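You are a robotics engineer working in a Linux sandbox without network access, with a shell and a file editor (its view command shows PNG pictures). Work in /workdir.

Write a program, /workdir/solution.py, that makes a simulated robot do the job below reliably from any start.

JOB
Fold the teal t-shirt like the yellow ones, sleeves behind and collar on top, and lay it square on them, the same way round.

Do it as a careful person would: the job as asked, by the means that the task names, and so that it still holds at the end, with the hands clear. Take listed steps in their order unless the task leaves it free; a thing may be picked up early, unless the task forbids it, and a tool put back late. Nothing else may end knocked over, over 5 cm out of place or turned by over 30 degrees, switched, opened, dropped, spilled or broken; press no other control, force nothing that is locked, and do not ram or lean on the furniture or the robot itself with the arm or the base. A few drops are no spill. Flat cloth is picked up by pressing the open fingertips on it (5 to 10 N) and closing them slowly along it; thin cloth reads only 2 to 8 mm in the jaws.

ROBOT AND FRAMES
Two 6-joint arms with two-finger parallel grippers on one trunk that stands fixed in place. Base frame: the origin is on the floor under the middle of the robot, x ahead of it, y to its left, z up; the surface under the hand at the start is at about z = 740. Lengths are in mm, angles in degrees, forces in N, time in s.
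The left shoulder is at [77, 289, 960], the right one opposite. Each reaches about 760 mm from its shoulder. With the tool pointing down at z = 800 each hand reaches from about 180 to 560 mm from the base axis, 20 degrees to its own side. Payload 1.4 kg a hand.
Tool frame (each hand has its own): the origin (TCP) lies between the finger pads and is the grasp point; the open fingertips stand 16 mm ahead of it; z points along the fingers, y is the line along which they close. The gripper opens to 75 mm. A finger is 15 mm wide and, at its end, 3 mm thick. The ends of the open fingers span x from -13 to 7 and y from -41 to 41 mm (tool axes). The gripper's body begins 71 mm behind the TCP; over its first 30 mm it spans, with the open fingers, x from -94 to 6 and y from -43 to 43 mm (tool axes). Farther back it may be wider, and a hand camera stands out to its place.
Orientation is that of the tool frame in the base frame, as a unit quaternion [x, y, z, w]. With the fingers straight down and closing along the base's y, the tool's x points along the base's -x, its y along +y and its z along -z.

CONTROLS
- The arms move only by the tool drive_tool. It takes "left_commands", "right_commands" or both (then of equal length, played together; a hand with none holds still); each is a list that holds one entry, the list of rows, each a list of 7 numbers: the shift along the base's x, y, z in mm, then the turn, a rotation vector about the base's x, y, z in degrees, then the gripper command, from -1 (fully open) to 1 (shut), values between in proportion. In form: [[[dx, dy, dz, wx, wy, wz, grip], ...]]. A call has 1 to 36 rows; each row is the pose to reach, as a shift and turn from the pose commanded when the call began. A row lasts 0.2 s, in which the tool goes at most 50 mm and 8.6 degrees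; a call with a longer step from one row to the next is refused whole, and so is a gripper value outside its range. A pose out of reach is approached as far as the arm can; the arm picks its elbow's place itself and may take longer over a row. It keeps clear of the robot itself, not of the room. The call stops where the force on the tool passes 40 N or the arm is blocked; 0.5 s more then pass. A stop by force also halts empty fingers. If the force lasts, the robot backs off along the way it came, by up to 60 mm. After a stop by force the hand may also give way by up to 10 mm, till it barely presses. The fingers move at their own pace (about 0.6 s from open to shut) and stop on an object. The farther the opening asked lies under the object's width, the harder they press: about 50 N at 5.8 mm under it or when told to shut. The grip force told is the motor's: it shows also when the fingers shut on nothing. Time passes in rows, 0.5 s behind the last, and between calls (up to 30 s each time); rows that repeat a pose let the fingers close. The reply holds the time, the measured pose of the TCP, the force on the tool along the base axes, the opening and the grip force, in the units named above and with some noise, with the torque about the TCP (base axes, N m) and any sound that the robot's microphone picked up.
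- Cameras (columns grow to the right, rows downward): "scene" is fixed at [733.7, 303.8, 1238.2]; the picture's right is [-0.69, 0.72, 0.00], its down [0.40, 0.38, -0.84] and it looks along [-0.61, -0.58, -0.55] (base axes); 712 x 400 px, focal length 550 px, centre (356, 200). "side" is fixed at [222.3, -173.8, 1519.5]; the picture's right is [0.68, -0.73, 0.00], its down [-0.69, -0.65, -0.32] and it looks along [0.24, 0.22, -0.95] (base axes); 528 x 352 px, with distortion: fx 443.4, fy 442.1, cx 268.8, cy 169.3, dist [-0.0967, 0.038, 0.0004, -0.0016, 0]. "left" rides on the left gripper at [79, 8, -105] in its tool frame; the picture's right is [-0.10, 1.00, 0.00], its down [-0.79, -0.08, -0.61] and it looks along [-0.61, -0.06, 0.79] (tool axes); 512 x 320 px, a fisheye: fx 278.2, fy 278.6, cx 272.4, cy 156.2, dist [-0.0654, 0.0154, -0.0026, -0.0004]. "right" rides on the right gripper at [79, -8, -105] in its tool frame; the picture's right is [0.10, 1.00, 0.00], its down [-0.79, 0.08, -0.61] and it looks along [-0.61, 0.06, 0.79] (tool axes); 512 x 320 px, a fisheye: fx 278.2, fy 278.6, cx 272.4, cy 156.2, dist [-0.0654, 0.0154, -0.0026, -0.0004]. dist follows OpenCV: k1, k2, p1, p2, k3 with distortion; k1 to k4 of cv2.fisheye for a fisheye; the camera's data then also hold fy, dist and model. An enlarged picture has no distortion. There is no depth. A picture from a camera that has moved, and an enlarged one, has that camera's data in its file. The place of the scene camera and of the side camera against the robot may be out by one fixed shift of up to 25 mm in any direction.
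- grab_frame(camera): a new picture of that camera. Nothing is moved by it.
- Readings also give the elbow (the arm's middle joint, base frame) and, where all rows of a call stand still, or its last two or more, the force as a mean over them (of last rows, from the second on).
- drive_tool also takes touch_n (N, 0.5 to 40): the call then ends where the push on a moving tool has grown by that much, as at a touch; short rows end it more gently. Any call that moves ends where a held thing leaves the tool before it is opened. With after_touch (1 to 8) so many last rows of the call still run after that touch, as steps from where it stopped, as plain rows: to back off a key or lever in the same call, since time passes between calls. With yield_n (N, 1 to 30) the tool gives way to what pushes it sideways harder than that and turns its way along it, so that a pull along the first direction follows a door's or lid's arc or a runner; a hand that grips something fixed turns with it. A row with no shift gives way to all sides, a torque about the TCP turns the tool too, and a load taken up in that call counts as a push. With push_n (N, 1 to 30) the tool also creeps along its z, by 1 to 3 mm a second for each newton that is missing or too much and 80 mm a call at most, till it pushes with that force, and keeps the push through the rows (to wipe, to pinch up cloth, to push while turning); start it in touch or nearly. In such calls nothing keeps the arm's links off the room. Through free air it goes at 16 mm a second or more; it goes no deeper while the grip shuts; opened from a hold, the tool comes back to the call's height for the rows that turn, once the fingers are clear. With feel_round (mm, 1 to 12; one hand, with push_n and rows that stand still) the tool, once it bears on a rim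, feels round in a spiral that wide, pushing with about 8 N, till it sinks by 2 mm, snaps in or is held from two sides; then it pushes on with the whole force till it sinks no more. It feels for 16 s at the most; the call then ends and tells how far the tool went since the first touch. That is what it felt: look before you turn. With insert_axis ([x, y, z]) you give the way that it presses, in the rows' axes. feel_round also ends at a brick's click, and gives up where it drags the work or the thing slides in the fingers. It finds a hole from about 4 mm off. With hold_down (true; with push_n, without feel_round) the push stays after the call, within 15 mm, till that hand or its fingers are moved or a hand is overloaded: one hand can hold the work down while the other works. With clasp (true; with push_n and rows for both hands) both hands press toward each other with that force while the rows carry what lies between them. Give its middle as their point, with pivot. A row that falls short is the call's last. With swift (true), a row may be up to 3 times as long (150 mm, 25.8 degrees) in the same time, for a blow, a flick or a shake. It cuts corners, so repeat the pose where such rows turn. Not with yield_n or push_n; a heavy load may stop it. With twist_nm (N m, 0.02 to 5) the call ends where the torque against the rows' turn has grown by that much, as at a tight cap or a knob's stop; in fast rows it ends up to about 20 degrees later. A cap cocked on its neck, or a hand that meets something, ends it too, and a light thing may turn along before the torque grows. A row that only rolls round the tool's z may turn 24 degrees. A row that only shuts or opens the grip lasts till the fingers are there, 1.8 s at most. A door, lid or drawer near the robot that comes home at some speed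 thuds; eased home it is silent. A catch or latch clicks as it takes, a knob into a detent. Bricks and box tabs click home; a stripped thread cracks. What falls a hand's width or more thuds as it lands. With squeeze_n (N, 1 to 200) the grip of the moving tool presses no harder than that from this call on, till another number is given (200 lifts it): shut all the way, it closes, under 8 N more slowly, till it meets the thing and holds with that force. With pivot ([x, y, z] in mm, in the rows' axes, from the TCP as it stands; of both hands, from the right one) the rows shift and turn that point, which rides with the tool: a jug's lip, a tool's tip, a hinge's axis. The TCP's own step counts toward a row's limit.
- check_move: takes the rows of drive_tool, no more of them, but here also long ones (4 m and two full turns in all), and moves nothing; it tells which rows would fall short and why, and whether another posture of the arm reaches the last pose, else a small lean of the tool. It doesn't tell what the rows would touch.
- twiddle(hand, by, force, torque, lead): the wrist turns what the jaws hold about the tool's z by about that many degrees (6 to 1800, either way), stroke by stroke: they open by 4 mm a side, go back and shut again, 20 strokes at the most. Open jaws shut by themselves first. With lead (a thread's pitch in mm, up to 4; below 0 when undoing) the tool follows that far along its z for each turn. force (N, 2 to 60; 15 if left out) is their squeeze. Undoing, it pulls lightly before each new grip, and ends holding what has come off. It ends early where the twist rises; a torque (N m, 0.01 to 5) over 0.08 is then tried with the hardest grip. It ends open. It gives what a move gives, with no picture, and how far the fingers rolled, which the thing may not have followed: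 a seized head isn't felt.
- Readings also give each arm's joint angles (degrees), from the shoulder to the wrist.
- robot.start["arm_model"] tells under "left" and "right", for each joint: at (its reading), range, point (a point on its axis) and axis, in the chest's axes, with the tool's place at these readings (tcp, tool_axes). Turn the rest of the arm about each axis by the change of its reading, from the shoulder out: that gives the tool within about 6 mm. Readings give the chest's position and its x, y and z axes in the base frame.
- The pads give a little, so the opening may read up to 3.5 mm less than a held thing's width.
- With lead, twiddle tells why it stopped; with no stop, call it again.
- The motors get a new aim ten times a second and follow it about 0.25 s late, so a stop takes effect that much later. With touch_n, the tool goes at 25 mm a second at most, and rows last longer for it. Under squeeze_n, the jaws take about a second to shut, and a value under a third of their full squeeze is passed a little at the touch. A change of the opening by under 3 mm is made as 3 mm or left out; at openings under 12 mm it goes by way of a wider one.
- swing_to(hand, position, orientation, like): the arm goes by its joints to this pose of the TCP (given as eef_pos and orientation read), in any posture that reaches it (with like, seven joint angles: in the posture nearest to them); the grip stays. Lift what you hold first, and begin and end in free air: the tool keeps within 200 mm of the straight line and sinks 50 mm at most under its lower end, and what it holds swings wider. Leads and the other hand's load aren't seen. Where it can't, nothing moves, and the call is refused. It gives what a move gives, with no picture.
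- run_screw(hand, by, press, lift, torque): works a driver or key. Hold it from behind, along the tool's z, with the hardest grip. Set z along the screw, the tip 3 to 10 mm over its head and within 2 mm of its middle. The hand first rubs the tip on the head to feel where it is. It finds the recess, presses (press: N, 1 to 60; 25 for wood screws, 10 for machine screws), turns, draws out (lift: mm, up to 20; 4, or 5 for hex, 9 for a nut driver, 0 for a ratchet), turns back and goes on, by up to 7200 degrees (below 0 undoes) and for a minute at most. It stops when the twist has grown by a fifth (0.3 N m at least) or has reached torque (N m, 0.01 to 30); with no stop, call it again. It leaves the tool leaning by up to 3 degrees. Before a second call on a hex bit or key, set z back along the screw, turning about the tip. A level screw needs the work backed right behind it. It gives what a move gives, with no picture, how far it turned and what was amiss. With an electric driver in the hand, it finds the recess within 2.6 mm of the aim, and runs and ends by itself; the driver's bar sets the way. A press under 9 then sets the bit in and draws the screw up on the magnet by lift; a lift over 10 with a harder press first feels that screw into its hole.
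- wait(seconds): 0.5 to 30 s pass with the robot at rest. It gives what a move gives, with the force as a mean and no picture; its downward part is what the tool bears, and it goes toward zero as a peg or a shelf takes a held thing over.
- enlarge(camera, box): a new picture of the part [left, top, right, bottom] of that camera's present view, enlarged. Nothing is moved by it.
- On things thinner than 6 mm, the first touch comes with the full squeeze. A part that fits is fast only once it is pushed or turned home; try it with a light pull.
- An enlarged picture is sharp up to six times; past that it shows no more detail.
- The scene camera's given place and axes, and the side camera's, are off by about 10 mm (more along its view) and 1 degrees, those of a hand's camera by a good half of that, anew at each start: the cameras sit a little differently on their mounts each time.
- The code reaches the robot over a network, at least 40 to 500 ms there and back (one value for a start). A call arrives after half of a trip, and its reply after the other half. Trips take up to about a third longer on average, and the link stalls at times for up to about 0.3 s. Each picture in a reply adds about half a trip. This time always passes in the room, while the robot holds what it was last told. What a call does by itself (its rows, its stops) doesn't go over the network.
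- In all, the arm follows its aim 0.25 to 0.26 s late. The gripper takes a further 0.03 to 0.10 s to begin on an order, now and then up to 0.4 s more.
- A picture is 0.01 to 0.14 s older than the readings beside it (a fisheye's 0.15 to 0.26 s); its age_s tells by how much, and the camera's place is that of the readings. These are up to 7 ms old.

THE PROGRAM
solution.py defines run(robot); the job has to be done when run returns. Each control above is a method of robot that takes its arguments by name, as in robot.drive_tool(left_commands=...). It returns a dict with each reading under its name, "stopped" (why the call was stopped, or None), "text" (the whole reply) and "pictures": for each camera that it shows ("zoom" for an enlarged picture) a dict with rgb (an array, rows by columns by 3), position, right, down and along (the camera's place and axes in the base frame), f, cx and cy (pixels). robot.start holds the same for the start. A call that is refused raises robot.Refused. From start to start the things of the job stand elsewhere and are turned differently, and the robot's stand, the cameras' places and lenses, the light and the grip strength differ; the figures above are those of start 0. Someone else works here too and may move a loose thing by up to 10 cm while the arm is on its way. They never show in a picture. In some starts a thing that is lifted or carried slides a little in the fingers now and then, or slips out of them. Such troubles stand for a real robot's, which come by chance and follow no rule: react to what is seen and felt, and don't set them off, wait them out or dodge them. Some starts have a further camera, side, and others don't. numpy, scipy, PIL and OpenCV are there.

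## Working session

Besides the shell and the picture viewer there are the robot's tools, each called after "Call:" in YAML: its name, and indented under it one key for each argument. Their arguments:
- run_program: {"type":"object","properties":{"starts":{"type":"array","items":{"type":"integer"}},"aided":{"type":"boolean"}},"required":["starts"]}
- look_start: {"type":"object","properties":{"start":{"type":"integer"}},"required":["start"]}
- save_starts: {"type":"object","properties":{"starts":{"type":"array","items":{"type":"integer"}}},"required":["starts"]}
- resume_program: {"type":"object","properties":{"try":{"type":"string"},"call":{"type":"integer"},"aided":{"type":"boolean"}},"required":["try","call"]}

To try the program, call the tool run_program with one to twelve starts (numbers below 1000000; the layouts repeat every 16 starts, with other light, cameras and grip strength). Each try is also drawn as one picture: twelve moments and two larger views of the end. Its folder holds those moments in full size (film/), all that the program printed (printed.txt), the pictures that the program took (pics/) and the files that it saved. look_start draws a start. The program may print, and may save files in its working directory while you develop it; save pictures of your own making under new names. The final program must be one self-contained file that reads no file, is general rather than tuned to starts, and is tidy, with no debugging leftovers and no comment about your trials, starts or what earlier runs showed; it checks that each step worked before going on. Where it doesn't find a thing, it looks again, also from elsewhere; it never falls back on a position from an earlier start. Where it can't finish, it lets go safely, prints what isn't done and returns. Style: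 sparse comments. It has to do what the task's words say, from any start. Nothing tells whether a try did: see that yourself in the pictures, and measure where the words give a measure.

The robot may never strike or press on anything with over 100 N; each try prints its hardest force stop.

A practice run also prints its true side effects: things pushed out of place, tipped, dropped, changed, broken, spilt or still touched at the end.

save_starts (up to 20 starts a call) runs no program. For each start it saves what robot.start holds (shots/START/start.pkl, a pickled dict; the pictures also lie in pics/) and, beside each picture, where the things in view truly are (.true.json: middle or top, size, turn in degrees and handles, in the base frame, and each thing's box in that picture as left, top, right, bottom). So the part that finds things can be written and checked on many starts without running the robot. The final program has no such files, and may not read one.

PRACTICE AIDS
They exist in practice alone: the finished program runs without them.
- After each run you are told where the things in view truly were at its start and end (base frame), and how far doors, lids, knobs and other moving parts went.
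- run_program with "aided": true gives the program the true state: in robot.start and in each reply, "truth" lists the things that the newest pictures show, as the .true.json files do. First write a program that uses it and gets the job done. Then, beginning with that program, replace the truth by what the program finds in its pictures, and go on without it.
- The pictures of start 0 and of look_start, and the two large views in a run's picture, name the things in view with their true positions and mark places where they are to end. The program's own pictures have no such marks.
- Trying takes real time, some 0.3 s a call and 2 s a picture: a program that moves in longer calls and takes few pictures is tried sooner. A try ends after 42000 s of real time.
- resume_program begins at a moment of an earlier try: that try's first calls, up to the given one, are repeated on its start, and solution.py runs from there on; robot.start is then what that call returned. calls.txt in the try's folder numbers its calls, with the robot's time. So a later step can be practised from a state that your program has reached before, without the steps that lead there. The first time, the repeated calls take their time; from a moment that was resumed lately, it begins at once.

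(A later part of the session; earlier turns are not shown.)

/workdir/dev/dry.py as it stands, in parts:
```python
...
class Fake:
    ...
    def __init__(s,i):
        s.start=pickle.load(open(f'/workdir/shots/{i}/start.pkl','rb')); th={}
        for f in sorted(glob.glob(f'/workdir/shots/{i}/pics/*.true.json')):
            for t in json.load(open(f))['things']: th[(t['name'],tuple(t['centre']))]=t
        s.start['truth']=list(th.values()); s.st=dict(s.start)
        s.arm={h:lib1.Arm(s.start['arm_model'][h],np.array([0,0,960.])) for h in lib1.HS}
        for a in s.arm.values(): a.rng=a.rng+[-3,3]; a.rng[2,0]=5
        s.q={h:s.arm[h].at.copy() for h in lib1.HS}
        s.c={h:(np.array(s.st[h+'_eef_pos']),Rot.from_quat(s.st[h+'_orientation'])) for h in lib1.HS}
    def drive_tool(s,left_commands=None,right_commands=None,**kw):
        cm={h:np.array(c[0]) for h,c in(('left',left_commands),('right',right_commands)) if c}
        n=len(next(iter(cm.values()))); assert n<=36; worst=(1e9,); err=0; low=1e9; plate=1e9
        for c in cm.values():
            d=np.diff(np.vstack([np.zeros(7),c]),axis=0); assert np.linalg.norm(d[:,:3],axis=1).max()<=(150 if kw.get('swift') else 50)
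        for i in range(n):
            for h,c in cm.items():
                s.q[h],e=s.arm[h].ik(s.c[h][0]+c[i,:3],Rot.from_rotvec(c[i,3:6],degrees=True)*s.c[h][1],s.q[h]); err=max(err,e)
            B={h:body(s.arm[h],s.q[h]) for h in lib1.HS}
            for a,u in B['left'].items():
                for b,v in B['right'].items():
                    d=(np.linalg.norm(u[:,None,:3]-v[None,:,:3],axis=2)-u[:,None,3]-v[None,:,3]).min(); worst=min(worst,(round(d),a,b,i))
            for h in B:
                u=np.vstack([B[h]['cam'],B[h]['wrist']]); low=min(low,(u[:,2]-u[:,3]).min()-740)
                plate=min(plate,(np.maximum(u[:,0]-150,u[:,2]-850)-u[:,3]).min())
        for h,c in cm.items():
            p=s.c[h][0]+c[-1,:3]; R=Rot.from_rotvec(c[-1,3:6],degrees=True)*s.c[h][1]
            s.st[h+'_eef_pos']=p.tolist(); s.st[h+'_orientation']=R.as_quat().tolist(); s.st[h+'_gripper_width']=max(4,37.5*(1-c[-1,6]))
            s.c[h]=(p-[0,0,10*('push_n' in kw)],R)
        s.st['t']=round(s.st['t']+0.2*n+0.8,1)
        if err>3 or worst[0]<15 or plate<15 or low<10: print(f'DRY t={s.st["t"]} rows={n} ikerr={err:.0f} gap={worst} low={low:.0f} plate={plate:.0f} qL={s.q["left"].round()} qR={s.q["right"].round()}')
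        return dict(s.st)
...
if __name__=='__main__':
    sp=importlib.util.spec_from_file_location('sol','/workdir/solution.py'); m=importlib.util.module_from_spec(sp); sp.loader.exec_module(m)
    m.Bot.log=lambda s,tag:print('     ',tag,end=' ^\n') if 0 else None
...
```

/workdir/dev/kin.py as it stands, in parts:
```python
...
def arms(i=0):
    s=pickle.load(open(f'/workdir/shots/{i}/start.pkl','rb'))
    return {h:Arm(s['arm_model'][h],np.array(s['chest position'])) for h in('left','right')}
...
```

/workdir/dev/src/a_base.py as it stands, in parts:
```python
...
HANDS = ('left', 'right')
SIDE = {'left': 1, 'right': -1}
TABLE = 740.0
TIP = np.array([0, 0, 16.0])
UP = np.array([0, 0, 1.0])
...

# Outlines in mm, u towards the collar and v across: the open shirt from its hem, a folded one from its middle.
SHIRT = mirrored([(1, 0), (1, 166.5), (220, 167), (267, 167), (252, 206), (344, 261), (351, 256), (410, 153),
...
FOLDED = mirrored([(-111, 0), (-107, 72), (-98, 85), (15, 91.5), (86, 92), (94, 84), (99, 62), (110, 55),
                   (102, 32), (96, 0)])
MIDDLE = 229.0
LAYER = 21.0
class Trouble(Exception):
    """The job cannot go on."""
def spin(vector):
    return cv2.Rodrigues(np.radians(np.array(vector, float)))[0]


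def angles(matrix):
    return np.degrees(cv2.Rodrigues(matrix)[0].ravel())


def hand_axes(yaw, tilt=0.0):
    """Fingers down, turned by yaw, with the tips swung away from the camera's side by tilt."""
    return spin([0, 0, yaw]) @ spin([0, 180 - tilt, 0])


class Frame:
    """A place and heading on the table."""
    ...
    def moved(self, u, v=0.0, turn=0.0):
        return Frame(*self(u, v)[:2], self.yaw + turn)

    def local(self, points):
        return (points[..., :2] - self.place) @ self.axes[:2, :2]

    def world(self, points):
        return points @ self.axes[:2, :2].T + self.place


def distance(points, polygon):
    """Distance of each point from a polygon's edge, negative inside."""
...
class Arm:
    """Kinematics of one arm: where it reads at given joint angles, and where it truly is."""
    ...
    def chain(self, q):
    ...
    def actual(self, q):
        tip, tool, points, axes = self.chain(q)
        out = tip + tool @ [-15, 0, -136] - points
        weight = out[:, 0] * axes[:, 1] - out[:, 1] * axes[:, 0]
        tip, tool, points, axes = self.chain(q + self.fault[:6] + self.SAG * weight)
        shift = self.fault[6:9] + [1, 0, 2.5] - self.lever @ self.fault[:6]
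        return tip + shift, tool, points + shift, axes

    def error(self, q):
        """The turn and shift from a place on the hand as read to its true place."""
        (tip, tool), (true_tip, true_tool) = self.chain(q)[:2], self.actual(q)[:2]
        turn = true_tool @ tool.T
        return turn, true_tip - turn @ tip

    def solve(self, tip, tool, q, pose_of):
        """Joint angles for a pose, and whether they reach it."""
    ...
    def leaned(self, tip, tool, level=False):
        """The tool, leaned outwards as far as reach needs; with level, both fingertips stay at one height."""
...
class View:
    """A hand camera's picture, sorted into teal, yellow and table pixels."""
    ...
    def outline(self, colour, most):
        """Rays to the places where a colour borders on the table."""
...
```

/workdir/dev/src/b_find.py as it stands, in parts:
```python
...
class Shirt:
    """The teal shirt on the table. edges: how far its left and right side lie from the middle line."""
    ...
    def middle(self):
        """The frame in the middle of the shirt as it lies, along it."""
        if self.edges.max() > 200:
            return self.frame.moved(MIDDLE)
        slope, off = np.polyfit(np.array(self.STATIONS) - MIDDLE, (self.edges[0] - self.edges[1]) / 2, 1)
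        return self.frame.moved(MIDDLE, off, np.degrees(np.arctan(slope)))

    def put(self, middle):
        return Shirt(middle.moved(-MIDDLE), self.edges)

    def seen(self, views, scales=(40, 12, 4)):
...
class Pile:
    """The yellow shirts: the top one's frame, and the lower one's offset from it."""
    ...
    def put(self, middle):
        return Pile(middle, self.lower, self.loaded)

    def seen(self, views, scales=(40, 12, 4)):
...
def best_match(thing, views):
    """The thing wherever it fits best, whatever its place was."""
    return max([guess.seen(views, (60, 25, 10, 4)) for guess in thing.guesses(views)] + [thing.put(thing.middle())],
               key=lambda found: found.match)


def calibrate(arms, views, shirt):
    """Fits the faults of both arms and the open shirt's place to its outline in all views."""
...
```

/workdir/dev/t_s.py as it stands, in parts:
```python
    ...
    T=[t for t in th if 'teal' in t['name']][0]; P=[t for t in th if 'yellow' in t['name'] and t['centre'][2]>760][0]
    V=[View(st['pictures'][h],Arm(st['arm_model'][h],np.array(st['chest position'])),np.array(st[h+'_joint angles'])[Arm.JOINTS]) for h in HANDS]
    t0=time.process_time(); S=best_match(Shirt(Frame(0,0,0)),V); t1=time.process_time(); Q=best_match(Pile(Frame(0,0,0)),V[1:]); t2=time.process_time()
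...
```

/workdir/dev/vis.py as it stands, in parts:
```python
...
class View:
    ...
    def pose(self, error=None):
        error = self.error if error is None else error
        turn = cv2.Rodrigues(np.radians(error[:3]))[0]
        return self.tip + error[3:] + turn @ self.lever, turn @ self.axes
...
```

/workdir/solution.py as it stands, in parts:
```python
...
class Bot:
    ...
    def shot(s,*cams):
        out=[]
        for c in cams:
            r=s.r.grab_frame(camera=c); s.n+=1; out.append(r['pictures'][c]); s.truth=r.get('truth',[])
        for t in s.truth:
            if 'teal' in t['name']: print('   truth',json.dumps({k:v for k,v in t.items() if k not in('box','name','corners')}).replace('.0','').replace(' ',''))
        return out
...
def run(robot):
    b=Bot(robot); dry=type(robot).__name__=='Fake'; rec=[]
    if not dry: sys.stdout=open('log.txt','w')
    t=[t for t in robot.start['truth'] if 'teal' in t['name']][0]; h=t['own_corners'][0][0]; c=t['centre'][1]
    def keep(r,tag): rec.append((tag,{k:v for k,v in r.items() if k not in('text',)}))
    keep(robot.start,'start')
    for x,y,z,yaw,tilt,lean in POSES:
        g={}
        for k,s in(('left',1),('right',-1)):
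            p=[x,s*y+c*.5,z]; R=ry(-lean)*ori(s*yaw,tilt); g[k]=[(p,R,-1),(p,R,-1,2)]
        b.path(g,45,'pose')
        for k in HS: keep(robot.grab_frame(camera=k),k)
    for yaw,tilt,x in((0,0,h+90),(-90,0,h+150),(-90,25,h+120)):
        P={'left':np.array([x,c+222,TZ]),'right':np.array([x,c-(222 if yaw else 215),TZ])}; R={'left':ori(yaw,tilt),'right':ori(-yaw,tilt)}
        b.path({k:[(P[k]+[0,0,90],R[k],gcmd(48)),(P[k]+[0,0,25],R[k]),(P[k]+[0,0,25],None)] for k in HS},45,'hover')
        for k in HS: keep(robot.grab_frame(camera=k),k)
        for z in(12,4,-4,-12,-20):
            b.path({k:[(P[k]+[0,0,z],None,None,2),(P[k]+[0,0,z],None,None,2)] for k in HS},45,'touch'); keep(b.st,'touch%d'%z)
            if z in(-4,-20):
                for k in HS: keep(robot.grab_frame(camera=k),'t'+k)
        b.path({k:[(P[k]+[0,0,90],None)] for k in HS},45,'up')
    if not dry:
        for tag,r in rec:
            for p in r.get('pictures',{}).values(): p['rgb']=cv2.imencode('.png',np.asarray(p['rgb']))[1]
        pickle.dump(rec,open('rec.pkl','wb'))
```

```bash
cd /workdir/dev/src && cat > c_move.py <<'E'
Stop = namedtuple('Stop', 'tip tool jaws rows', defaults=(None, None, 1))


class Hands:
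    """Takes the fingertips through true poses, driving each joint ahead by its friction."""

    def __init__(self, robot):
        self.robot, self.reading = robot, robot.start
        chest = np.array(self.reading['chest position'])
        self.arms = {hand: Arm(self.reading['arm_model'][hand], chest) for hand in HANDS}
        self.jaws = {hand: self.width(hand) for hand in HANDS}
        self.sent, self.q, self.way, self.last_row = {}, {}, {}, {}
        for hand in HANDS:
            self.take_over(hand)

    def width(self, hand):
        return self.reading[hand + '_gripper_width']

    def load(self, hand):
        return self.reading[hand + '_contact_force'][2]

    def joints(self, hand):
        return np.array(self.reading[hand + '_joint angles'])[Arm.JOINTS]

    def as_read(self, hand):
        tool = Rotation.from_quat(self.reading[hand + '_orientation']).as_matrix()
        return self.reading[hand + '_eef_pos'] + tool @ TIP, tool

    def tip(self, hand):
        turn, shift = self.arms[hand].error(self.joints(hand))
        return turn @ self.as_read(hand)[0] + shift

    def goal(self, hand):
        return Stop(*self.arms[hand].actual(self.q[hand])[:2])

    def take_over(self, hand):
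        """Goes on from the measured pose."""
        arm = self.arms[hand]
        self.sent[hand] = self.as_read(hand)
        self.q[hand] = arm.solve(*self.sent[hand], self.joints(hand), arm.chain)[0]
        self.way[hand], self.last_row[hand] = np.zeros(6), np.r_[self.q[hand], self.jaws[hand]]

    def views(self, hands=HANDS):
        return [View(self.robot.grab_frame(camera=hand)['pictures'][hand], self.arms[hand], self.joints(hand))
                for hand in hands]

    def plan_leg(self, stops, pace):
        """Rows of joint angles and jaw width that take each hand straight to its stop, together."""
        legs, count = {}, 1
        for hand, stop in stops.items():
            start = self.goal(hand)
            tool = start.tool if stop.tool is None else self.arms[hand].leaned(stop.tip, stop.tool)
            shift, turn = stop.tip - start.tip, angles(tool @ start.tool.T)
            legs[hand] = start, shift, turn, self.jaws[hand], self.jaws[hand] if stop.jaws is None else stop.jaws
            count = max(count, stop.rows, np.linalg.norm(shift) / pace, np.linalg.norm(turn) / 7.5)
        count, rows = int(np.ceil(count)), []
        for share in np.arange(1, count + 1) / count:
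            rows.append({})
            for hand, (start, shift, turn, jaws, new_jaws) in legs.items():
                arm = self.arms[hand]
                q = arm.solve(start.tip + share * shift, spin(share * turn) @ start.tool, self.q[hand], arm.actual)[0]
                self.way[hand] = np.clip(self.way[hand] + (q - self.q[hand]) / 0.25, -1, 1)
                self.q[hand], self.jaws[hand] = q, jaws + share * (new_jaws - jaws)
                rows[-1][hand] = np.r_[q + self.way[hand] * arm.FRICTION - arm.DROOP, self.jaws[hand]]
        return rows

    def short_rows(self, rows):
        """The rows as poses, split where a step would be too long."""
        poses = []
        for row in rows:
            size = 1.0
            for hand in row:
                (a, tool_a), (b, tool_b) = (self.arms[hand].chain(r[hand][:6])[:2] for r in (self.last_row, row))
                size = max(size, np.linalg.norm(b - a) / 46, np.linalg.norm(angles(tool_b @ tool_a.T)) / 8.3)
            for share in np.linspace(0, 1, int(np.ceil(size)) + 1)[1:]:
                mixed = {hand: self.last_row[hand] + share * (row[hand] - self.last_row[hand]) for hand in row}
                poses.append({hand: (*self.arms[hand].chain(r[:6])[:2], r[6]) for hand, r in mixed.items()})
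            self.last_row.update(row)
        return poses

    def move(self, paths, pace=42):
        """Plays each hand's stops at up to pace mm a row; tells whether the hands got through."""
        rows = [row for stops in zip(*paths.values()) for row in self.plan_leg(dict(zip(paths, stops)), pace)]
        poses = self.short_rows(rows)
        for first in range(0, len(poses), 36):
            part, commands = poses[first:first + 36], {}
            for hand in paths:
                tip, tool = self.sent[hand]
                commands[hand + '_commands'] = [[
                    np.r_[p - r @ TIP - tip + tool @ TIP, angles(r @ tool.T), np.clip(1 - w / 37.5, -1, 1)].tolist()
                    for p, r, w in (pose[hand] for pose in part)]]
                self.sent[hand] = part[-1][hand][:2]
            self.reading = self.robot.drive_tool(**commands)
            short = [hand for hand in paths if np.linalg.norm(self.as_read(hand)[0] - self.sent[hand][0]) > 50]
            if self.reading['stopped'] or short:
                for hand in paths:
                    self.take_over(hand)
                return False
        return True


def both(path):
    return {hand: path(hand) for hand in HANDS}


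E
cat > d_job.py <<'E'
CLOTH = 4.0
NEAR_FOLD, FAR_FOLD = 88.0, 92.0
FOLD_GRIPS = {'left': 402.0, 'right': 30.0}
FOLD_JAWS = 48.0
CROSS_FOLD, CROSS_GRIP, CROSS_JAWS = 210.0, 62.0, 65.0
CARRY = 150.0
LAY_END = -82.0
STEER_RADIUS = 230.0


def steered(frame, turn, way):
    """Where the pile gets to on an arc that turns it, pushed along (way 1) or against (-1) its v."""
    pivot = -way * np.sign(turn) * STEER_RADIUS
    return frame.moved(pivot, 0, turn).moved(-pivot)


def clear_of(pile, shirt, middle, gap):
    """The middle, shifted left until the shirt keeps this gap from the pile."""
    yellow = pile.frame.world(FOLDED)
    while True:
        teal = middle.moved(-MIDDLE).world(shirt.outline())
        if min(distance(teal, yellow).min(), distance(yellow, teal).min()) >= gap:
            return middle
        middle = Frame(*middle.place + [0, 3], middle.yaw)


class Job:
    def __init__(self, robot):
        self.hands = Hands(robot)
        self.shirt = self.pile = self.home = None

    def run(self):
        self.survey()
        start = self.shirt.middle().place
        work_x = 465 + 0.3 * max(0, start[0] - 472)
        self.turn_across(Frame(work_x, start[1] + 35, 90))
        self.fold_near_side()
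        self.fold_far_side()
        self.turn_back(Frame(work_x - 5, min(140, start[1] + 180), 0))
        self.fetch_pile()
        self.lay_on_pile()
        self.check_stack()
        self.return_pile()

    def go(self, paths, pace=42):
        if not self.hands.move(paths, pace):
            raise Trouble(f"an arm did not get through ({self.hands.reading['stopped'] or 'it fell short'})")

    # Looking

    def survey(self):
        """Finds shirt and pile, and learns from the shirt's outline where the hands truly are."""
        hands = self.hands
        views = [View(hands.reading['pictures'][hand], hands.arms[hand], hands.joints(hand)) for hand in HANDS]
        for _ in range(3):
            shirt = best_match(Shirt(Frame(0, 0, 0)), views[-2:])
            y0 = np.clip(shirt.middle().place[1], -120, 120) / 2
            for x, y, z, yaw, tilt in [(330, 150, 840, 0, 0), (350, 130, 835, 60, 0), (560, 120, 830, -35, 25),
                                       (450, 150, 835, -90, 25), (300, 130, 850, -90, 0), (400, 180, 960, -80, 5)]:
                self.pose_for_picture(both(lambda hand: Stop(
                    np.array([x, y0 + SIDE[hand] * y, z]), hand_axes(SIDE[hand] * yaw, tilt), 75)))
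                views += hands.views()
            self.shirt = calibrate(hands.arms.values(), views, best_match(shirt, views[-2:] + views[:2]))
            if self.shirt.match > 0.7:
                break
            for arm in hands.arms.values():
                arm.fault[:] = 0
            views = hands.views()
        else:
            raise Trouble('no teal shirt lying open was found')
        self.pile = best_match(Pile(Frame(380, -340, 0)), views[1::2])
        if self.pile.match < 0.7:
            self.pile = self.find_pile()
        if abs(self.pile.frame.yaw) > 45:
            raise Trouble("the pile's collar does not point away from the robot")

    def pose_for_picture(self, stops):
        self.go({hand: [stop, Stop(stop.tip)] for hand, stop in stops.items()})

    def find(self, thing, name, stances, least):
        """Looks from one stance after another until the thing's outline is matched."""
        for stance in stances:
            self.pose_for_picture(stance)
            views = self.hands.views(stance)
            found = thing.seen(views)
            if found.match < least:
                found = max(found, best_match(thing, views), key=lambda t: t.match)
            if found.match >= least:
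                return found
        raise Trouble(f'{name} is not seen as it should lie')

    def stances(self, middle, apart):
        x, y = middle.place
        return [both(lambda hand: Stop(np.array([x - back, y + SIDE[hand] * apart, z]),
                                       hand_axes(-SIDE[hand] * yaw), 75))
                for back, z, yaw in [(35, 960, 80), (70, 990, 45), (50, 1000, 0)]]

    def find_shirt(self, name):
        middle = self.shirt.middle()
        apart = 125 + 60 * abs(np.sin(np.radians(middle.yaw)))
        self.shirt = self.find(self.shirt, name, self.stances(middle, apart), 0.7)

    def find_pile(self):
        x, y = self.pile.frame.place
        stances = [{'right': Stop(np.array([min(x + ahead, 520), y + aside, 960]), hand_axes(yaw), 75)}
                   for ahead, aside, yaw in [(30, -30, 0), (0, -90, 60), (0, 60, -45)]]
        return self.find(self.pile, 'the yellow pile', stances, 0.7)

    def hover(self, thing, spots, find_again):
        """Brings the hands over their spots on a thing, following it if it is no longer where it was seen."""
        for _ in range(3):
            stops = spots(thing)
            self.pose_for_picture({hand: stop._replace(tip=stop.tip + 85 * UP) for hand, stop in stops.items()})
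            again = thing.seen(self.hands.views(stops), (12, 4))
            shift = max(np.linalg.norm(stop.tip - stops[hand].tip) for hand, stop in spots(again).items())
            if again.match > 0.6 and shift < 12:
                break
            thing = find_again()
        return thing

    def hover_over_shirt(self, spots):
        def find_again():
            self.find_shirt('the shirt')
            return self.shirt

        self.shirt = self.hover(self.shirt, spots, find_again)
        return spots(self.shirt)

    # Handling cloth

    def level(self, hand, tip, tool, jaws):
        return Stop(tip, self.hands.arms[hand].leaned(tip, tool, level=True), jaws)

    def press(self, spots, depth):
        self.go({hand: [stop._replace(tip=stop.tip + 14 * UP), Stop(stop.tip + 5 * UP),
                        Stop(stop.tip - depth * UP, rows=3)] for hand, stop in spots.items()})

    def pinch(self, spots_on, drift):
        """Presses both hands on the cloth and gathers a ridge of it between the fingers of each."""
        hands = self.hands
        for depth in (5, 8, 11, 11):
            spots = self.hover_over_shirt(spots_on)
            self.press(spots, depth)
            self.go(both(lambda hand: [Stop(hands.goal(hand).tip + drift, jaws=0, rows=5),
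                                       Stop(hands.goal(hand).tip + drift)]))
            if self.holding():
                return spots
            self.let_go()
            self.find_shirt('the shirt')
        raise Trouble('the cloth could not be pinched')

    def holding(self):
        return all(1.5 < self.hands.width(hand) < 20 for hand in HANDS)

    def let_go(self, jaws=25):
        def path(hand):
            tip, tool = self.hands.goal(hand)[:2]
            back = -tool[:, 2]
            return [Stop(tip + 2 * back, jaws=max(jaws, self.hands.width(hand))), Stop(tip + 5 * back, rows=2),
                    Stop(tip + 40 * back), Stop(tip + 40 * back + 60 * UP, tool)]

        self.hands.move(both(path))

    def slide(self, goal, grips, hand_yaw, height, lateness):
        """Turns and shifts the shirt on the table under both hands."""
        def spots(middle, depth=0):
            return both(lambda hand: self.level(hand, middle(*grips[hand], height - depth),
                                                hand_axes(middle.yaw + hand_yaw[hand]), 75))

        self.press(self.hover_over_shirt(lambda shirt: spots(shirt.middle())), 7)
        start = self.shirt.middle()
        turn = goal.yaw - start.yaw
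        goal = clear_of(self.pile, self.shirt, goal, 25)
        course = []
        for share in np.linspace(0, 1, 3 + int(abs(turn) / 8.5))[1:]:
            place = start.place + (goal.place - start.place) * [share, share ** lateness]
            middle = Frame(*place, start.yaw + share * turn * 1.02)
            course.append(spots(clear_of(self.pile, self.shirt, middle, 10 * min(1, 3 * share)), 7))
        self.go(both(lambda hand: [stops[hand] for stops in course] + [
            course[-1][hand], course[-1][hand]._replace(tip=course[-1][hand].tip + 85 * UP)]), 30)
        self.shirt = self.shirt.put(goal)

    def bring_shirt(self, goal, name, *how):
        for _ in range(3):
            self.slide(goal, *how)
            self.find_shirt(name)
            middle = self.shirt.middle()
            if abs(middle.yaw - goal.yaw) < 10 and np.linalg.norm(middle.place - goal.place) < 45:
                return
        raise Trouble(f'{name} could not be turned')

    def turn_across(self, goal):
        grips = {'left': (110, 115), 'right': (-120, -115)}
        self.bring_shirt(goal, 'the open shirt', grips, {'left': -35, 'right': -35}, CLOTH, 1)

    def turn_back(self, goal):
        grips = {'left': (110, 20), 'right': (-150, -20)}
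        self.bring_shirt(goal, 'the narrowed shirt', grips, {'left': -30, 'right': 10}, CLOTH + 3, 3)

    def fold_spots(self, v):
        def spots(shirt):
            return both(lambda hand: self.level(
                hand, shirt.frame(FOLD_GRIPS[hand], v, CLOTH),
                hand_axes(shirt.frame.yaw - 90 - 90 * SIDE[hand]), FOLD_JAWS))

        return spots

    def fold(self, frame, course):
        """Carries the pinched line along (v, height, lean), so that the flap trails in under the shirt."""
        def path(hand):
            tool = hand_axes(frame.yaw - 90 - 90 * SIDE[hand])
            return [Stop(frame(FOLD_GRIPS[hand] + 3 * SIDE[hand], v, height), spin(frame.axes[:, 0] * lean) @ tool)
                    for v, height, lean in course]

        self.go(both(path), 24)
        if not self.holding():
            raise Trouble('the shirt slipped from the fingers')
        self.let_go()

    def fold_near_side(self):
        self.pinch(self.fold_spots(NEAR_FOLD), -UP)
        frame = Frame(295 + NEAR_FOLD, self.shirt.middle().place[1], 90).moved(-MIDDLE)
        lifted = frame.local(self.shirt.frame(MIDDLE, NEAR_FOLD))[1] - 15
        self.fold(frame, [(lifted, 35, 0)] + [(NEAR_FOLD - back, height, -30) for back, height in
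                                              [(155, 170), (125, 125), (70, 70), (27, 27), (0, 12)]])
        self.shirt = Shirt(frame, [[NEAR_FOLD] * 3, [Shirt.OPEN] * 3])
        self.find_shirt('the shirt with one side folded')

    def fold_far_side(self):
        self.pinch(self.fold_spots(-FAR_FOLD), self.shirt.frame.axes[:, 1] * FOLD_JAWS / 2)
        course = [(32, 30, 0), (74, 80, 0), (159, 170, 0), (124, 140, 0), (59, 70, 6), (16, 27, 8), (2, 12, 8)]
        self.fold(self.shirt.frame, [(back - FAR_FOLD, height, lean) for back, height, lean in course])
        self.shirt = Shirt(self.shirt.frame, [self.shirt.edges[0], [FAR_FOLD] * 3])
        self.find_shirt('the shirt with both sides folded')

    def cross_stop(self, hand, frame, height, lean, half=CROSS_GRIP):
        tool = frame.axes @ spin([0, -lean, 0]) @ hand_axes(-90 * SIDE[hand], 25)
        return Stop(frame(0, SIDE[hand] * half, height), tool)

    def lay_on_pile(self):
        """Lifts the narrowed shirt by its middle and draws it, doubled, onto the pile from behind."""
        def spots(shirt):
            line = shirt.middle().moved(CROSS_FOLD - MIDDLE)
            return both(lambda hand: self.cross_stop(hand, line, CLOTH + 4, 0)._replace(jaws=CROSS_JAWS))

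        self.pinch(spots, 3 * self.shirt.frame.axes[:, 0])
        line, pile = self.shirt.middle().moved(CROSS_FOLD - MIDDLE), self.pile.frame
        trail = np.sqrt(max(0, 190 ** 2 - (CARRY + 10) ** 2))
        ahead = max(155, line.local(pile(100, 90))[0] + trail + 15)
        lean = np.clip((pile(LAY_END)[0] - 225) / 1.5, 0, 25)
        top = 2 * LAYER
        course = [(line.moved(10), 30, 0), (line.moved(ahead / 2), 0.65 * CARRY, 25),
                  (line.moved(ahead), CARRY + 10, 42), (pile.moved(135 + trail), CARRY + 10, 45)]
        self.carry(course, 24)
        course = [(pile.moved(100), CARRY + 5, 35), (pile.moved(LAY_END + 120), CARRY + 5, 35),
                  (pile.moved(LAY_END + 55), 0.4 * (top + 20) + 0.6 * (CARRY + 5), lean + 5),
                  (pile.moved(LAY_END + 15), top + 35, lean + 3), (pile.moved(LAY_END), top + 24, lean)]
        self.carry(course, 20)
        self.let_go(35)
        self.pile = Pile(pile, self.pile.lower, loaded=True)

    def carry(self, course, pace):
        self.go(both(lambda hand: [self.cross_stop(hand, *place, CROSS_GRIP + 3) for place in course]), pace)
        if not self.holding():
            raise Trouble('the shirt slipped from the fingers')

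    def check_stack(self):
        self.pile = self.find(self.pile, 'the stack', self.stances(self.pile.frame, 125), 0.5)

    # Moving the pile

    def park_left(self):
        self.go({'left': [Stop(np.array([330, 300, 950.0]), hand_axes(-60, 10), 75)]})

    def push(self, way, turn=0.0, length=0.0):
        """Pushes the pile by its side, with the open fingers of the right hand, along an arc or straight."""
        hands = self.hands
        along, jaws = (52 * way * np.sign(turn), 55) if turn else (-3, 75)

        def stop(frame, gap, height=12):
            return Stop(frame(along, -way * (90 + gap), height), hand_axes(frame.yaw - 90 * way, -10), jaws)

        def find_again():
            self.pile = self.find_pile()
            return self.pile

        self.pile = self.hover(self.pile, lambda pile: {'right': stop(pile.frame, 35, 50)}, find_again)
        start = self.pile.frame
        self.home = self.home or start
        self.go({'right': [stop(start, 35, 45), stop(start, 35)._replace(rows=3)]})
        if hands.tip('right')[2] > TABLE + 25:
            raise Trouble('something lies beside the pile')
        course = [steered(start, share * turn, way).moved(0, share * way * length) for share in np.linspace(0, 1, 5)]
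        end = course[-1]
        hands.move({'right': [stop(frame, 0) for frame in course] + [stop(end, 0), stop(end, 25)]}, 18)
        self.go({'right': [Stop(hands.goal('right').tip + 130 * UP, hands.goal('right').tool)]})
        self.pile = self.pile.put(end)
        find_again()

    def steer_pile(self, goal, slack, square):
        """Pushes the pile to within slack of the goal along x; with square, to the goal's heading too."""
        way = np.sign(goal.place[1] - self.pile.frame.place[1])
        for _ in range(5):
            pile = self.pile.frame

            def left_after(turn):
                bend = steered(pile, turn, way)
                target = steered(goal, bend.yaw - goal.yaw, -way) if square else goal
                return bend.local(target.place) * [1, way]

            def cost(turn):
                miss, length = left_after(turn)
                return max(0, abs(miss) - slack) + 0.5 * abs(turn) + 3 * max(0, -length)

            turn = min([0] + [t for t in range(-30, 31) if abs(t) >= 3 and -13 <= pile.yaw + t <= 22], key=cost)
            length, skew = left_after(0)[1], goal.yaw - pile.yaw
            if turn:
                self.push(way, turn=turn)
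            elif length > 15:
                self.push(way, length=length)
            elif square and abs(skew) > 5 and length > -25:
                self.push(way, turn=skew)
            else:
                break

    def fetch_pile(self):
        """Brings the pile beside the shirt, where both hands reach over it."""
        self.park_left()
        self.pile = self.find_pile()
        goal = Frame(365, self.shirt.middle().place[1] - 250, 0)
        self.steer_pile(goal, 12, False)
        if abs(self.pile.frame.place[1] - goal.place[1]) > 40:
            raise Trouble('the pile could not be brought within reach')

    def return_pile(self):
        self.park_left()
        self.steer_pile(self.home, 10, True)
        if np.linalg.norm(self.pile.frame.place - self.home.place) > 45:
            raise Trouble('the pile is not back in its place')


def run(robot):
    job = Job(robot)
    try:
        job.run()
    except (Trouble, robot.Refused) as trouble:
        print('Not done:', trouble)
        job.let_go(75)
E
cat > z_dev.py <<'E'


import sys, json, time, pickle, traceback
class Spy:
    def __init__(s, robot):
        s.r=robot; s.start=robot.start; s.Refused=robot.Refused; s.n=0; s.t0=time.time(); s.teal=None; s.pile={}; s.job=None; s.dry=type(robot).__name__=='Fake'; s.eat(robot.start); s.qs={}
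    def eat(s,r):
        for t in r.get('truth',[]):
            if 'teal' in t['name']: s.teal=t
            if 'yellow' in t['name']: s.pile[int(t['centre'][2]>760)]=(*t['centre'][:2],t['yaw']+90)
    def grab_frame(s,camera):
        r=s.r.grab_frame(camera=camera); s.n+=1; s.eat(r); return r
    def drive_tool(s,**kw):
        r=s.r.drive_tool(**kw); s.n+=1; H=s.job.hands; H.reading=r
        f=sys._getframe(2); names=[]
        while f and len(names)<3:
            if f.f_code.co_name not in('go','<lambda>','wrapped','pose_for_picture'): names.append(f.f_code.co_name)
            f=f.f_back
        rows=len(next(iter(kw.values()))[0])
        o=f"[{s.n}] {'<'.join(names[:2])} rows={rows} t={r['t']} real={time.time()-s.t0:.0f}"
        for h in HANDS:
            if h+'_commands' in kw: o+=f" | {h[0]} {H.tip(h).round().astype(int).tolist()} e={(H.tip(h)-H.goal(h).tip).round().astype(int).tolist()} F={np.round(r[h+'_contact_force']).astype(int).tolist()} w={r[h+'_gripper_width']}"
        extra=[l for l in r.get('text','').split('\n') if not l.startswith(('left','right','chest','t:','truth'))]
        print(o,r['stopped'] or '',' '.join(extra)[:600],flush=True); return r
    def truth(s):
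        t=s.teal or {}
        print('      TRUTH',json.dumps({k:v for k,v in t.items() if k not in('box','name','corners')}).replace('.0','').replace(' ',''),'pile',s.pile.get(1),s.pile.get(0),flush=True)
def show(x):
    if isinstance(x,Shirt): m=x.middle(); return f'shirt hem={x.frame.place.round()} yaw={x.frame.yaw:.1f} mid={m.place.round()} {m.yaw:.1f} edges={x.edges.round().astype(int).tolist()} match={x.match:.2f}'
    return f'pile {x.frame.place.round()} {x.frame.yaw:.1f} lower={x.lower.round()} match={x.match:.2f}'
def wrap(cls,name,after):
    f=getattr(cls,name)
    def wrapped(*a,**k):
        r=f(*a,**k); after(r,*a); return r
    setattr(cls,name,wrapped)
LAYOUTS=[(394,-444),(423,-389),(411,-293),(341,-395),(332,-368),(523,-301),(352,-383),(306,-248),(423,-310),(359,-445),(322,-283),(359,-427),(399,-347),(381,-324),(354,-378),(356,-334)]
_run=run
def run(robot):
    spy=Spy(robot); VIEWS=[]
    if not spy.dry: sys.stdout=open('log.txt','w')
    if 1 in spy.pile:
        K=int(np.argmin([np.hypot(x-spy.pile[1][0],y-spy.pile[1][1]) for x,y in LAYOUTS])); v=VARIANTS.get(K,{}); globals().update(v); print('layout',K,v)
    init=Job.__init__
    def i2(s,r): spy.job=s; init(s,r)
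    Job.__init__=i2
    wrap(Hands,'views',lambda r,*a:VIEWS.extend((spy.n-len(r)+1+i,'left' if v.arm is spy.job.hands.arms['left'] else 'right',v.q,{k:(cv2.imencode('.png',np.asarray(x))[1] if k=='rgb' else x) for k,x in v.picture.items()}) for i,v in enumerate(r)))
    wrap(Job,'find',lambda r,*a:(print('   FOUND',a[2],show(r)),spy.truth()))
    wrap(Job,'survey',lambda r,j:(print('   SURVEY',show(j.shirt),show(j.pile),[a.fault.round(1).tolist() for a in j.hands.arms.values()]),spy.truth()))
    for c in(Shirt,Pile): wrap(c,'seen',lambda r,*a:print('      hover',show(r)) if a[2:]==((12,4),) else None)
    for n in SNAP: wrap(Job,n,lambda r,*a:None if spy.dry else (spy.grab_frame('scene'),print('      scene pic',spy.n),spy.truth()))
    try: _run(spy)
    except Exception: traceback.print_exc(file=sys.stdout)
    if not spy.dry:
        for c in('scene','right'): spy.grab_frame(c)
        spy.truth(); pickle.dump((robot.start['arm_model'],robot.start['chest position'],{h:a.fault for h,a in spy.job.hands.arms.items()},VIEWS),open('views.pkl','wb'))
    sys.stdout.flush()
SNAP=['carry','check_stack']
E
cat > variants.py <<'E'
VARIANTS={}
E
cat > ../build.sh <<'E'
#!/bin/sh
cd /workdir/dev/src
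if [ "$1" = final ]; then cat a_base.py b_find.py c_move.py d_job.py > /workdir/solution.py
else cat a_base.py b_find.py c_move.py d_job.py z_dev.py variants.py > /workdir/solution.py; fi
E
chmod +x ../build.sh; cd ..; cat > dry2.py <<'E'
"""Kinematic dry run with perfect perception: reach, arm-arm gap, plate gap."""
import sys, importlib.util, numpy as np
from dry import Fake
for i in sys.argv[1:]:
    sp=importlib.util.spec_from_file_location('sol','/workdir/solution.py'); m=importlib.util.module_from_spec(sp); sp.loader.exec_module(m)
    f=Fake(int(i)); d0=f.drive_tool
    def drive(**kw):
        r=d0(**kw)
        for h in m.HANDS: r[h+'_joint angles']=np.insert(f.q[h],2,0).tolist()
        return r
    f.drive_tool=drive
    T=[t for t in f.start['truth'] if 'teal' in t['name']][0]; P=[t for t in f.start['truth'] if 'yellow' in t['name'] and t['centre'][2]>760][0]
    def ok(s,*a):
        r=s.put(s.middle()); r.match=1; return r
    m.Shirt.seen=ok; m.Pile.seen=ok; m.Hands.views=lambda s,h=0:[]
    m.calibrate=lambda a,v,s:s
    m.best_match=lambda t,v:m.Shirt(m.Frame(T['own_corners'][1][0],T['centre'][1],0),match=1) if isinstance(t,m.Shirt) else m.Pile(m.Frame(*P['centre'][:2],P['yaw']+90),match=1)
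    print('=== start',i); m.run(f); print('total',f.st['t'])
E
./build.sh; OMP_NUM_THREADS=1 python3 dry2.py 1 | grep -v -E "TRUTH|hover shirt|hover pile" | cut -c1-230
```

```text
=== start 1
layout 1 {}
[1] survey<run rows=4 t=1.6 real=0 | l [327, 144, 832] e=[-3, 1, -8] F=[1, 0, 0] w=75.0 | r [327, -159, 832] e=[-3, -2, -8] F=[-1, 1, 0] w=75.0  
[2] survey<run rows=10 t=4.4 real=0 | l [351, 121, 839] e=[1, -2, 4] F=[1, 0, 0] w=75.0 | r [352, -139, 838] e=[2, -1, 3] F=[-1, 1, 0] w=75.0  
[3] survey<run rows=15 t=8.2 real=0 | l [561, 113, 827] e=[1, 0, -3] F=[1, 0, 0] w=75.0 | r [562, -128, 827] e=[2, 0, -3] F=[-1, 1, 0] w=75.0  
[4] survey<run rows=9 t=10.8 real=0 | l [446, 143, 840] e=[-4, 1, 5] F=[1, 0, 0] w=75.0 | r [446, -158, 840] e=[-4, -1, 5] F=[-1, 1, 0] w=75.0  
[5] survey<run rows=5 t=12.6 real=0 | l [297, 126, 854] e=[-3, 4, 4] F=[1, 0, 0] w=75.0 | r [297, -141, 853] e=[-3, -4, 3] F=[-1, 1, 0] w=75.0  
[6] survey<run rows=6 t=14.6 real=0 | l [402, 171, 959] e=[2, -1, -1] F=[1, 0, 0] w=75.0 | r [402, -186, 959] e=[2, 1, -1] F=[-1, 1, 0] w=75.0  
   SURVEY shirt hem=[243. -15.] yaw=0.0 mid=[472. -15.] 0.0 edges=[[300, 300, 300], [300, 300, 300]] match=1.00 pile [ 423. -389.] 0.0 lower=[0. 0. 0.] match=1.00 [[0.0, 0.0, 0.0, 0.0, 0.0, 0.0, 0.0, 0.0, 0.0, 0.0, 0.0, 0.0, 0.0, 
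[7] hover<hover_over_shirt rows=17 t=18.8 real=0 | l [586, 103, 826] e=[4, 3, -3] F=[1, 0, 0] w=75.0 | r [349, -132, 821] e=[-3, -2, -8] F=[-1, 1, 0] w=75.0  
[8] press<slide rows=6 t=20.8 real=0 | l [579, 106, 724] e=[-3, 6, -13] F=[1, 0, 0] w=75.0 | r [347, -133, 729] e=[-5, -3, -8] F=[-1, 1, 0] w=75.0  
[9] slide<bring_shirt rows=28 t=27.2 real=1 | l [352, 120, 833] e=[6, -7, 11] F=[1, 0, 0] w=75.0 | r [587, -91, 838] e=[3, 5, 16] F=[-1, 1, 0] w=75.0  
[10] find<find_shirt rows=20 t=32.0 real=1 | l [433, 208, 972] e=[3, 3, 12] F=[1, 0, 0] w=75.0 | r [426, -168, 965] e=[-4, -3, 5] F=[-1, 1, 0] w=75.0  
   FOUND the open shirt shirt hem=[ 465. -209.] yaw=90.0 mid=[465.  20.] 90.0 edges=[[300, 300, 300], [300, 300, 300]] match=1.00
[11] hover<hover_over_shirt rows=5 t=33.8 real=1 | l [375, 195, 823] e=[-2, 2, -6] F=[1, 0, 0] w=48.0 | r [379, -179, 833] e=[2, 0, 4] F=[-1, 1, 0] w=48.0  
[12] press<pinch rows=7 t=36.0 real=1 | l [372, 196, 732] e=[-4, 3, -7] F=[1, 0, 0] w=48.0 | r [373, -182, 732] e=[-4, -3, -7] F=[-1, 1, 0] w=48.0  
[13] pinch<fold_near_side rows=6 t=38.0 real=1 | l [372, 196, 731] e=[-5, 3, -7] F=[1, 0, 0] w=4 | r [373, -182, 731] e=[-4, -3, -7] F=[-1, 1, 0] w=4  
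[14] fold<fold_near_side rows=21 t=43.0 real=1 | l [291, 201, 748] e=[-4, 5, -4] F=[1, 0, 0] w=4 | r [291, -187, 748] e=[-4, -5, -4] F=[-1, 1, 0] w=4  
[15] let_go<fold rows=6 t=45.0 real=1 | l [280, 191, 856] e=[5, -5, 10] F=[1, 0, 0] w=25.0 | r [280, -177, 856] e=[5, 5, 10] F=[-1, 1, 0] w=25.0  
[16] find<find_shirt rows=7 t=47.2 real=1 | l [350, 203, 959] e=[2, -2, 0] F=[1, 0, 0] w=75.0 | r [350, -163, 959] e=[2, 2, -1] F=[-1, 1, 0] w=75.0  
   FOUND the shirt with one side folded shirt hem=[ 383. -209.] yaw=90.0 mid=[383.  20.] 90.0 edges=[[88, 88, 88], [300, 300, 300]] match=1.00
[17] hover<hover_over_shirt rows=6 t=49.2 real=1 | l [482, 191, 826] e=[7, -2, -3] F=[1, 0, 0] w=48.0 | r [482, -177, 826] e=[7, 2, -3] F=[-1, 1, 0] w=48.0  
[18] press<pinch rows=6 t=51.2 real=1 | l [470, 195, 729] e=[-5, 2, -10] F=[1, 0, 0] w=48.0 | r [470, -181, 729] e=[-5, -2, -10] F=[-1, 1, 0] w=48.0  
[19] pinch<fold_far_side rows=6 t=53.2 real=1 | l [452, 189, 743] e=[1, -5, 4] F=[1, 0, 0] w=4 | r [452, -175, 743] e=[1, 4, 4] F=[-1, 1, 0] w=4  
[20] fold<fold_far_side rows=21 t=58.2 real=1 | l [474, 196, 749] e=[1, 0, -3] F=[1, 0, 0] w=4 | r [474, -182, 749] e=[1, 0, -3] F=[-1, 1, 0] w=4  
[21] let_go<fold rows=6 t=60.2 real=1 | l [484, 195, 864] e=[5, -1, 12] F=[1, 0, 0] w=25.0 | r [483, -181, 864] e=[5, 1, 12] F=[-1, 1, 0] w=25.0  
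[22] find<find_shirt rows=6 t=62.2 real=1 | l [345, 208, 963] e=[-5, 3, 3] F=[1, 0, 0] w=75.0 | r [345, -168, 964] e=[-5, -3, 4] F=[-1, 1, 0] w=75.0  
   FOUND the shirt with both sides folded shirt hem=[ 385. -209.] yaw=90.0 mid=[387.  20.] 90.0 edges=[[88, 88, 88], [92, 92, 92]] match=1.00
[23] hover<hover_over_shirt rows=20 t=67.0 real=1 | l [362, 128, 824] e=[-5, -2, -8] F=[1, 0, 0] w=75.0 | r [412, -128, 828] e=[5, 2, -4] F=[-1, 1, 0] w=75.0  
[24] press<slide rows=6 t=69.0 real=1 | l [360, 129, 733] e=[-7, -1, -7] F=[1, 0, 0] w=75.0 | r [403, -133, 732] e=[-4, -3, -8] F=[-1, 1, 0] w=75.0  
DRY t=75.6 rows=29 ikerr=0 gap=(-9, 'fore', 'wrist', 27) low=66 plate=53 qL=[ 16.  69.  25.  73.  87. -16.] qR=[56. 72. 24. 85. 89. 48.]
[25] slide<bring_shirt rows=29 t=75.6 real=1 | l [575, 156, 840] e=[4, 0, 15] F=[1, 0, 0] w=75.0 | r [305, 127, 822] e=[-4, 2, -3] F=[-1, 1, 0] w=75.0  
DRY t=78.8 rows=12 ikerr=0 gap=(-4, 'fore', 'wrist', 0) low=168 plate=97 qL=[ 12.  23.  77.  80.  91. -68.] qR=[ 44.  50.  33.  85.  90. -37.]
[26] find<find_shirt rows=12 t=78.8 real=1 | l [421, 268, 964] e=[-4, 5, 4] F=[1, 0, 0] w=75.0 | r [424, 11, 965] e=[-1, -2, 5] F=[-1, 1, 0] w=75.0  
   FOUND the narrowed shirt shirt hem=[231. 138.] yaw=0.0 mid=[460. 136.] 0.0 edges=[[88, 88, 88], [92, 92, 92]] match=1.00
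[27] park_left<fetch_pile rows=4 t=80.4 real=1 | l [330, 299, 952] e=[0, -1, 2] F=[1, 0, 0] w=75.0  
[28] find<find_pile rows=13 t=83.8 real=1 | r [454, -420, 958] e=[1, -1, -2] F=[-1, 1, 0] w=75.0  
   FOUND the yellow pile pile [ 423. -389.] 0.0 lower=[0. 0. 0.] match=1.00
[29] hover<push rows=14 t=87.4 real=1 | r [474, -513, 865] e=[-1, 1, -10] F=[-1, 1, 0] w=54.99999999999999  
[30] push<steer_pile rows=6 t=89.4 real=1 | r [471, -513, 741] e=[-4, 1, -11] F=[-1, 1, 0] w=54.99999999999999  
[31] push<steer_pile rows=9 t=92.0 real=1 | r [490, -452, 748] e=[-2, -4, -4] F=[-1, 1, 0] w=54.99999999999999  
[32] push<steer_pile rows=5 t=93.8 real=2 | r [494, -450, 895] e=[2, -2, 13] F=[-1, 1, 0] w=54.99999999999999  
[33] find<find_pile rows=12 t=97.0 real=2 | r [449, -376, 964] e=[1, -1, 4] F=[-1, 1, 0] w=75.0  
   FOUND the yellow pile pile [ 419. -345.] 11.0 lower=[0. 0. 0.] match=1.00
[34] hover<push rows=13 t=100.4 real=2 | r [439, -467, 866] e=[-1, 1, -9] F=[-1, 1, 0] w=75.0  
[35] push<steer_pile rows=6 t=102.4 real=2 | r [436, -466, 743] e=[-3, 3, -9] F=[-1, 1, 0] w=75.0  
[36] push<steer_pile rows=21 t=107.4 real=2 | r [395, -226, 750] e=[2, 0, -2] F=[-1, 1, 0] w=75.0  
[37] push<steer_pile rows=4 t=109.0 real=2 | r [398, -226, 893] e=[5, 0, 11] F=[-1, 1, 0] w=75.0  
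[38] find<find_pile rows=12 t=112.2 real=2 | r [405, -143, 958] e=[2, 0, -2] F=[-1, 1, 0] w=75.0  
   FOUND the yellow pile pile [ 374. -112.] 11.0 lower=[0. 0. 0.] match=1.00
[39] hover<hover_over_shirt rows=14 t=115.8 real=2 | l [449, 193, 832] e=[8, -5, -1] F=[1, 0, 0] w=65.0 | r [443, 82, 831] e=[2, 8, -2] F=[-1, 1, 0] w=65.0  
[40] press<pinch rows=7 t=118.0 real=2 | l [435, 195, 735] e=[-6, -3, -8] F=[1, 0, 0] w=65.0 | r [434, 74, 731] e=[-7, 0, -12] F=[-1, 1, 0] w=65.0  
[41] pinch<lay_on_pile rows=6 t=120.0 real=2 | l [446, 194, 741] e=[2, -4, -2] F=[1, 0, 0] w=4 | r [443, 76, 739] e=[-1, 2, -4] F=[-1, 1, 0] w=4  
[42] carry<lay_on_pile rows=20 t=124.8 real=2 | l [595, -5, 896] e=[1, -2, -4] F=[1, 0, 0] w=4 | r [615, -132, 904] e=[-4, -1, 4] F=[-1, 1, 0] w=4  
[43] carry<lay_on_pile rows=19 t=129.4 real=2 | l [274, -60, 795] e=[-6, 4, -11] F=[1, 0, 0] w=4 | r [295, -194, 797] e=[-10, -3, -9] F=[-1, 1, 0] w=4  
[44] let_go<lay_on_pile rows=6 t=131.4 real=2 | l [264, -55, 912] e=[2, -5, 13] F=[1, 0, 0] w=35.0 | r [298, -209, 910] e=[5, 2, 11] F=[-1, 1, 0] w=35.0  
[45] find<check_stack rows=8 t=133.8 real=2 | l [340, 11, 958] e=[1, -1, -2] F=[1, 0, 0] w=75.0 | r [341, -237, 961] e=[3, 0, 1] F=[-1, 1, 0] w=75.0  
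   FOUND the stack pile [ 374. -112.] 11.0 lower=[0. 0. 0.] match=1.00
[46] park_left<return_pile rows=7 t=136.0 real=2 | l [327, 299, 952] e=[-3, -1, 2] F=[1, 0, 0] w=75.0  
[47] hover<push rows=8 t=138.4 real=2 | r [347, 10, 873] e=[1, 1, -2] F=[-1, 1, 0] w=75.0  
[48] push<steer_pile rows=6 t=140.4 real=2 | r [344, 6, 743] e=[-3, -4, -9] F=[-1, 1, 0] w=75.0  
[49] push<steer_pile rows=21 t=145.4 real=2 | r [396, -231, 750] e=[2, 2, -2] F=[-1, 1, 0] w=75.0  
[50] push<steer_pile rows=4 t=147.0 real=2 | r [398, -230, 893] e=[5, 3, 11] F=[-1, 1, 0] w=75.0  
[51] find<find_pile rows=15 t=150.8 real=2 | r [450, -375, 958] e=[2, 1, -2] F=[-1, 1, 0] w=75.0  
   FOUND the yellow pile pile [ 419. -345.] 11.0 lower=[0. 0. 0.] match=1.00
[52] hover<push rows=16 t=154.8 real=2 | r [448, -212, 880] e=[2, 0, 5] F=[-1, 1, 0] w=54.99999999999999  
[53] push<steer_pile rows=6 t=156.8 real=2 | r [442, -215, 744] e=[-4, -2, -8] F=[-1, 1, 0] w=54.99999999999999  
[54] push<steer_pile rows=9 t=159.4 real=2 | r [476, -272, 749] e=[1, 2, -3] F=[-1, 1, 0] w=54.99999999999999  
[55] push<steer_pile rows=5 t=161.2 real=2 | r [479, -271, 894] e=[4, 3, 12] F=[-1, 1, 0] w=54.99999999999999  
[56] find<find_pile rows=14 t=164.8 real=2 | r [454, -419, 968] e=[2, 0, 8] F=[-1, 1, 0] w=75.0  
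   FOUND the yellow pile pile [ 423. -389.] 0.0 lower=[0. 0. 0.] match=1.00
total 164.8
```

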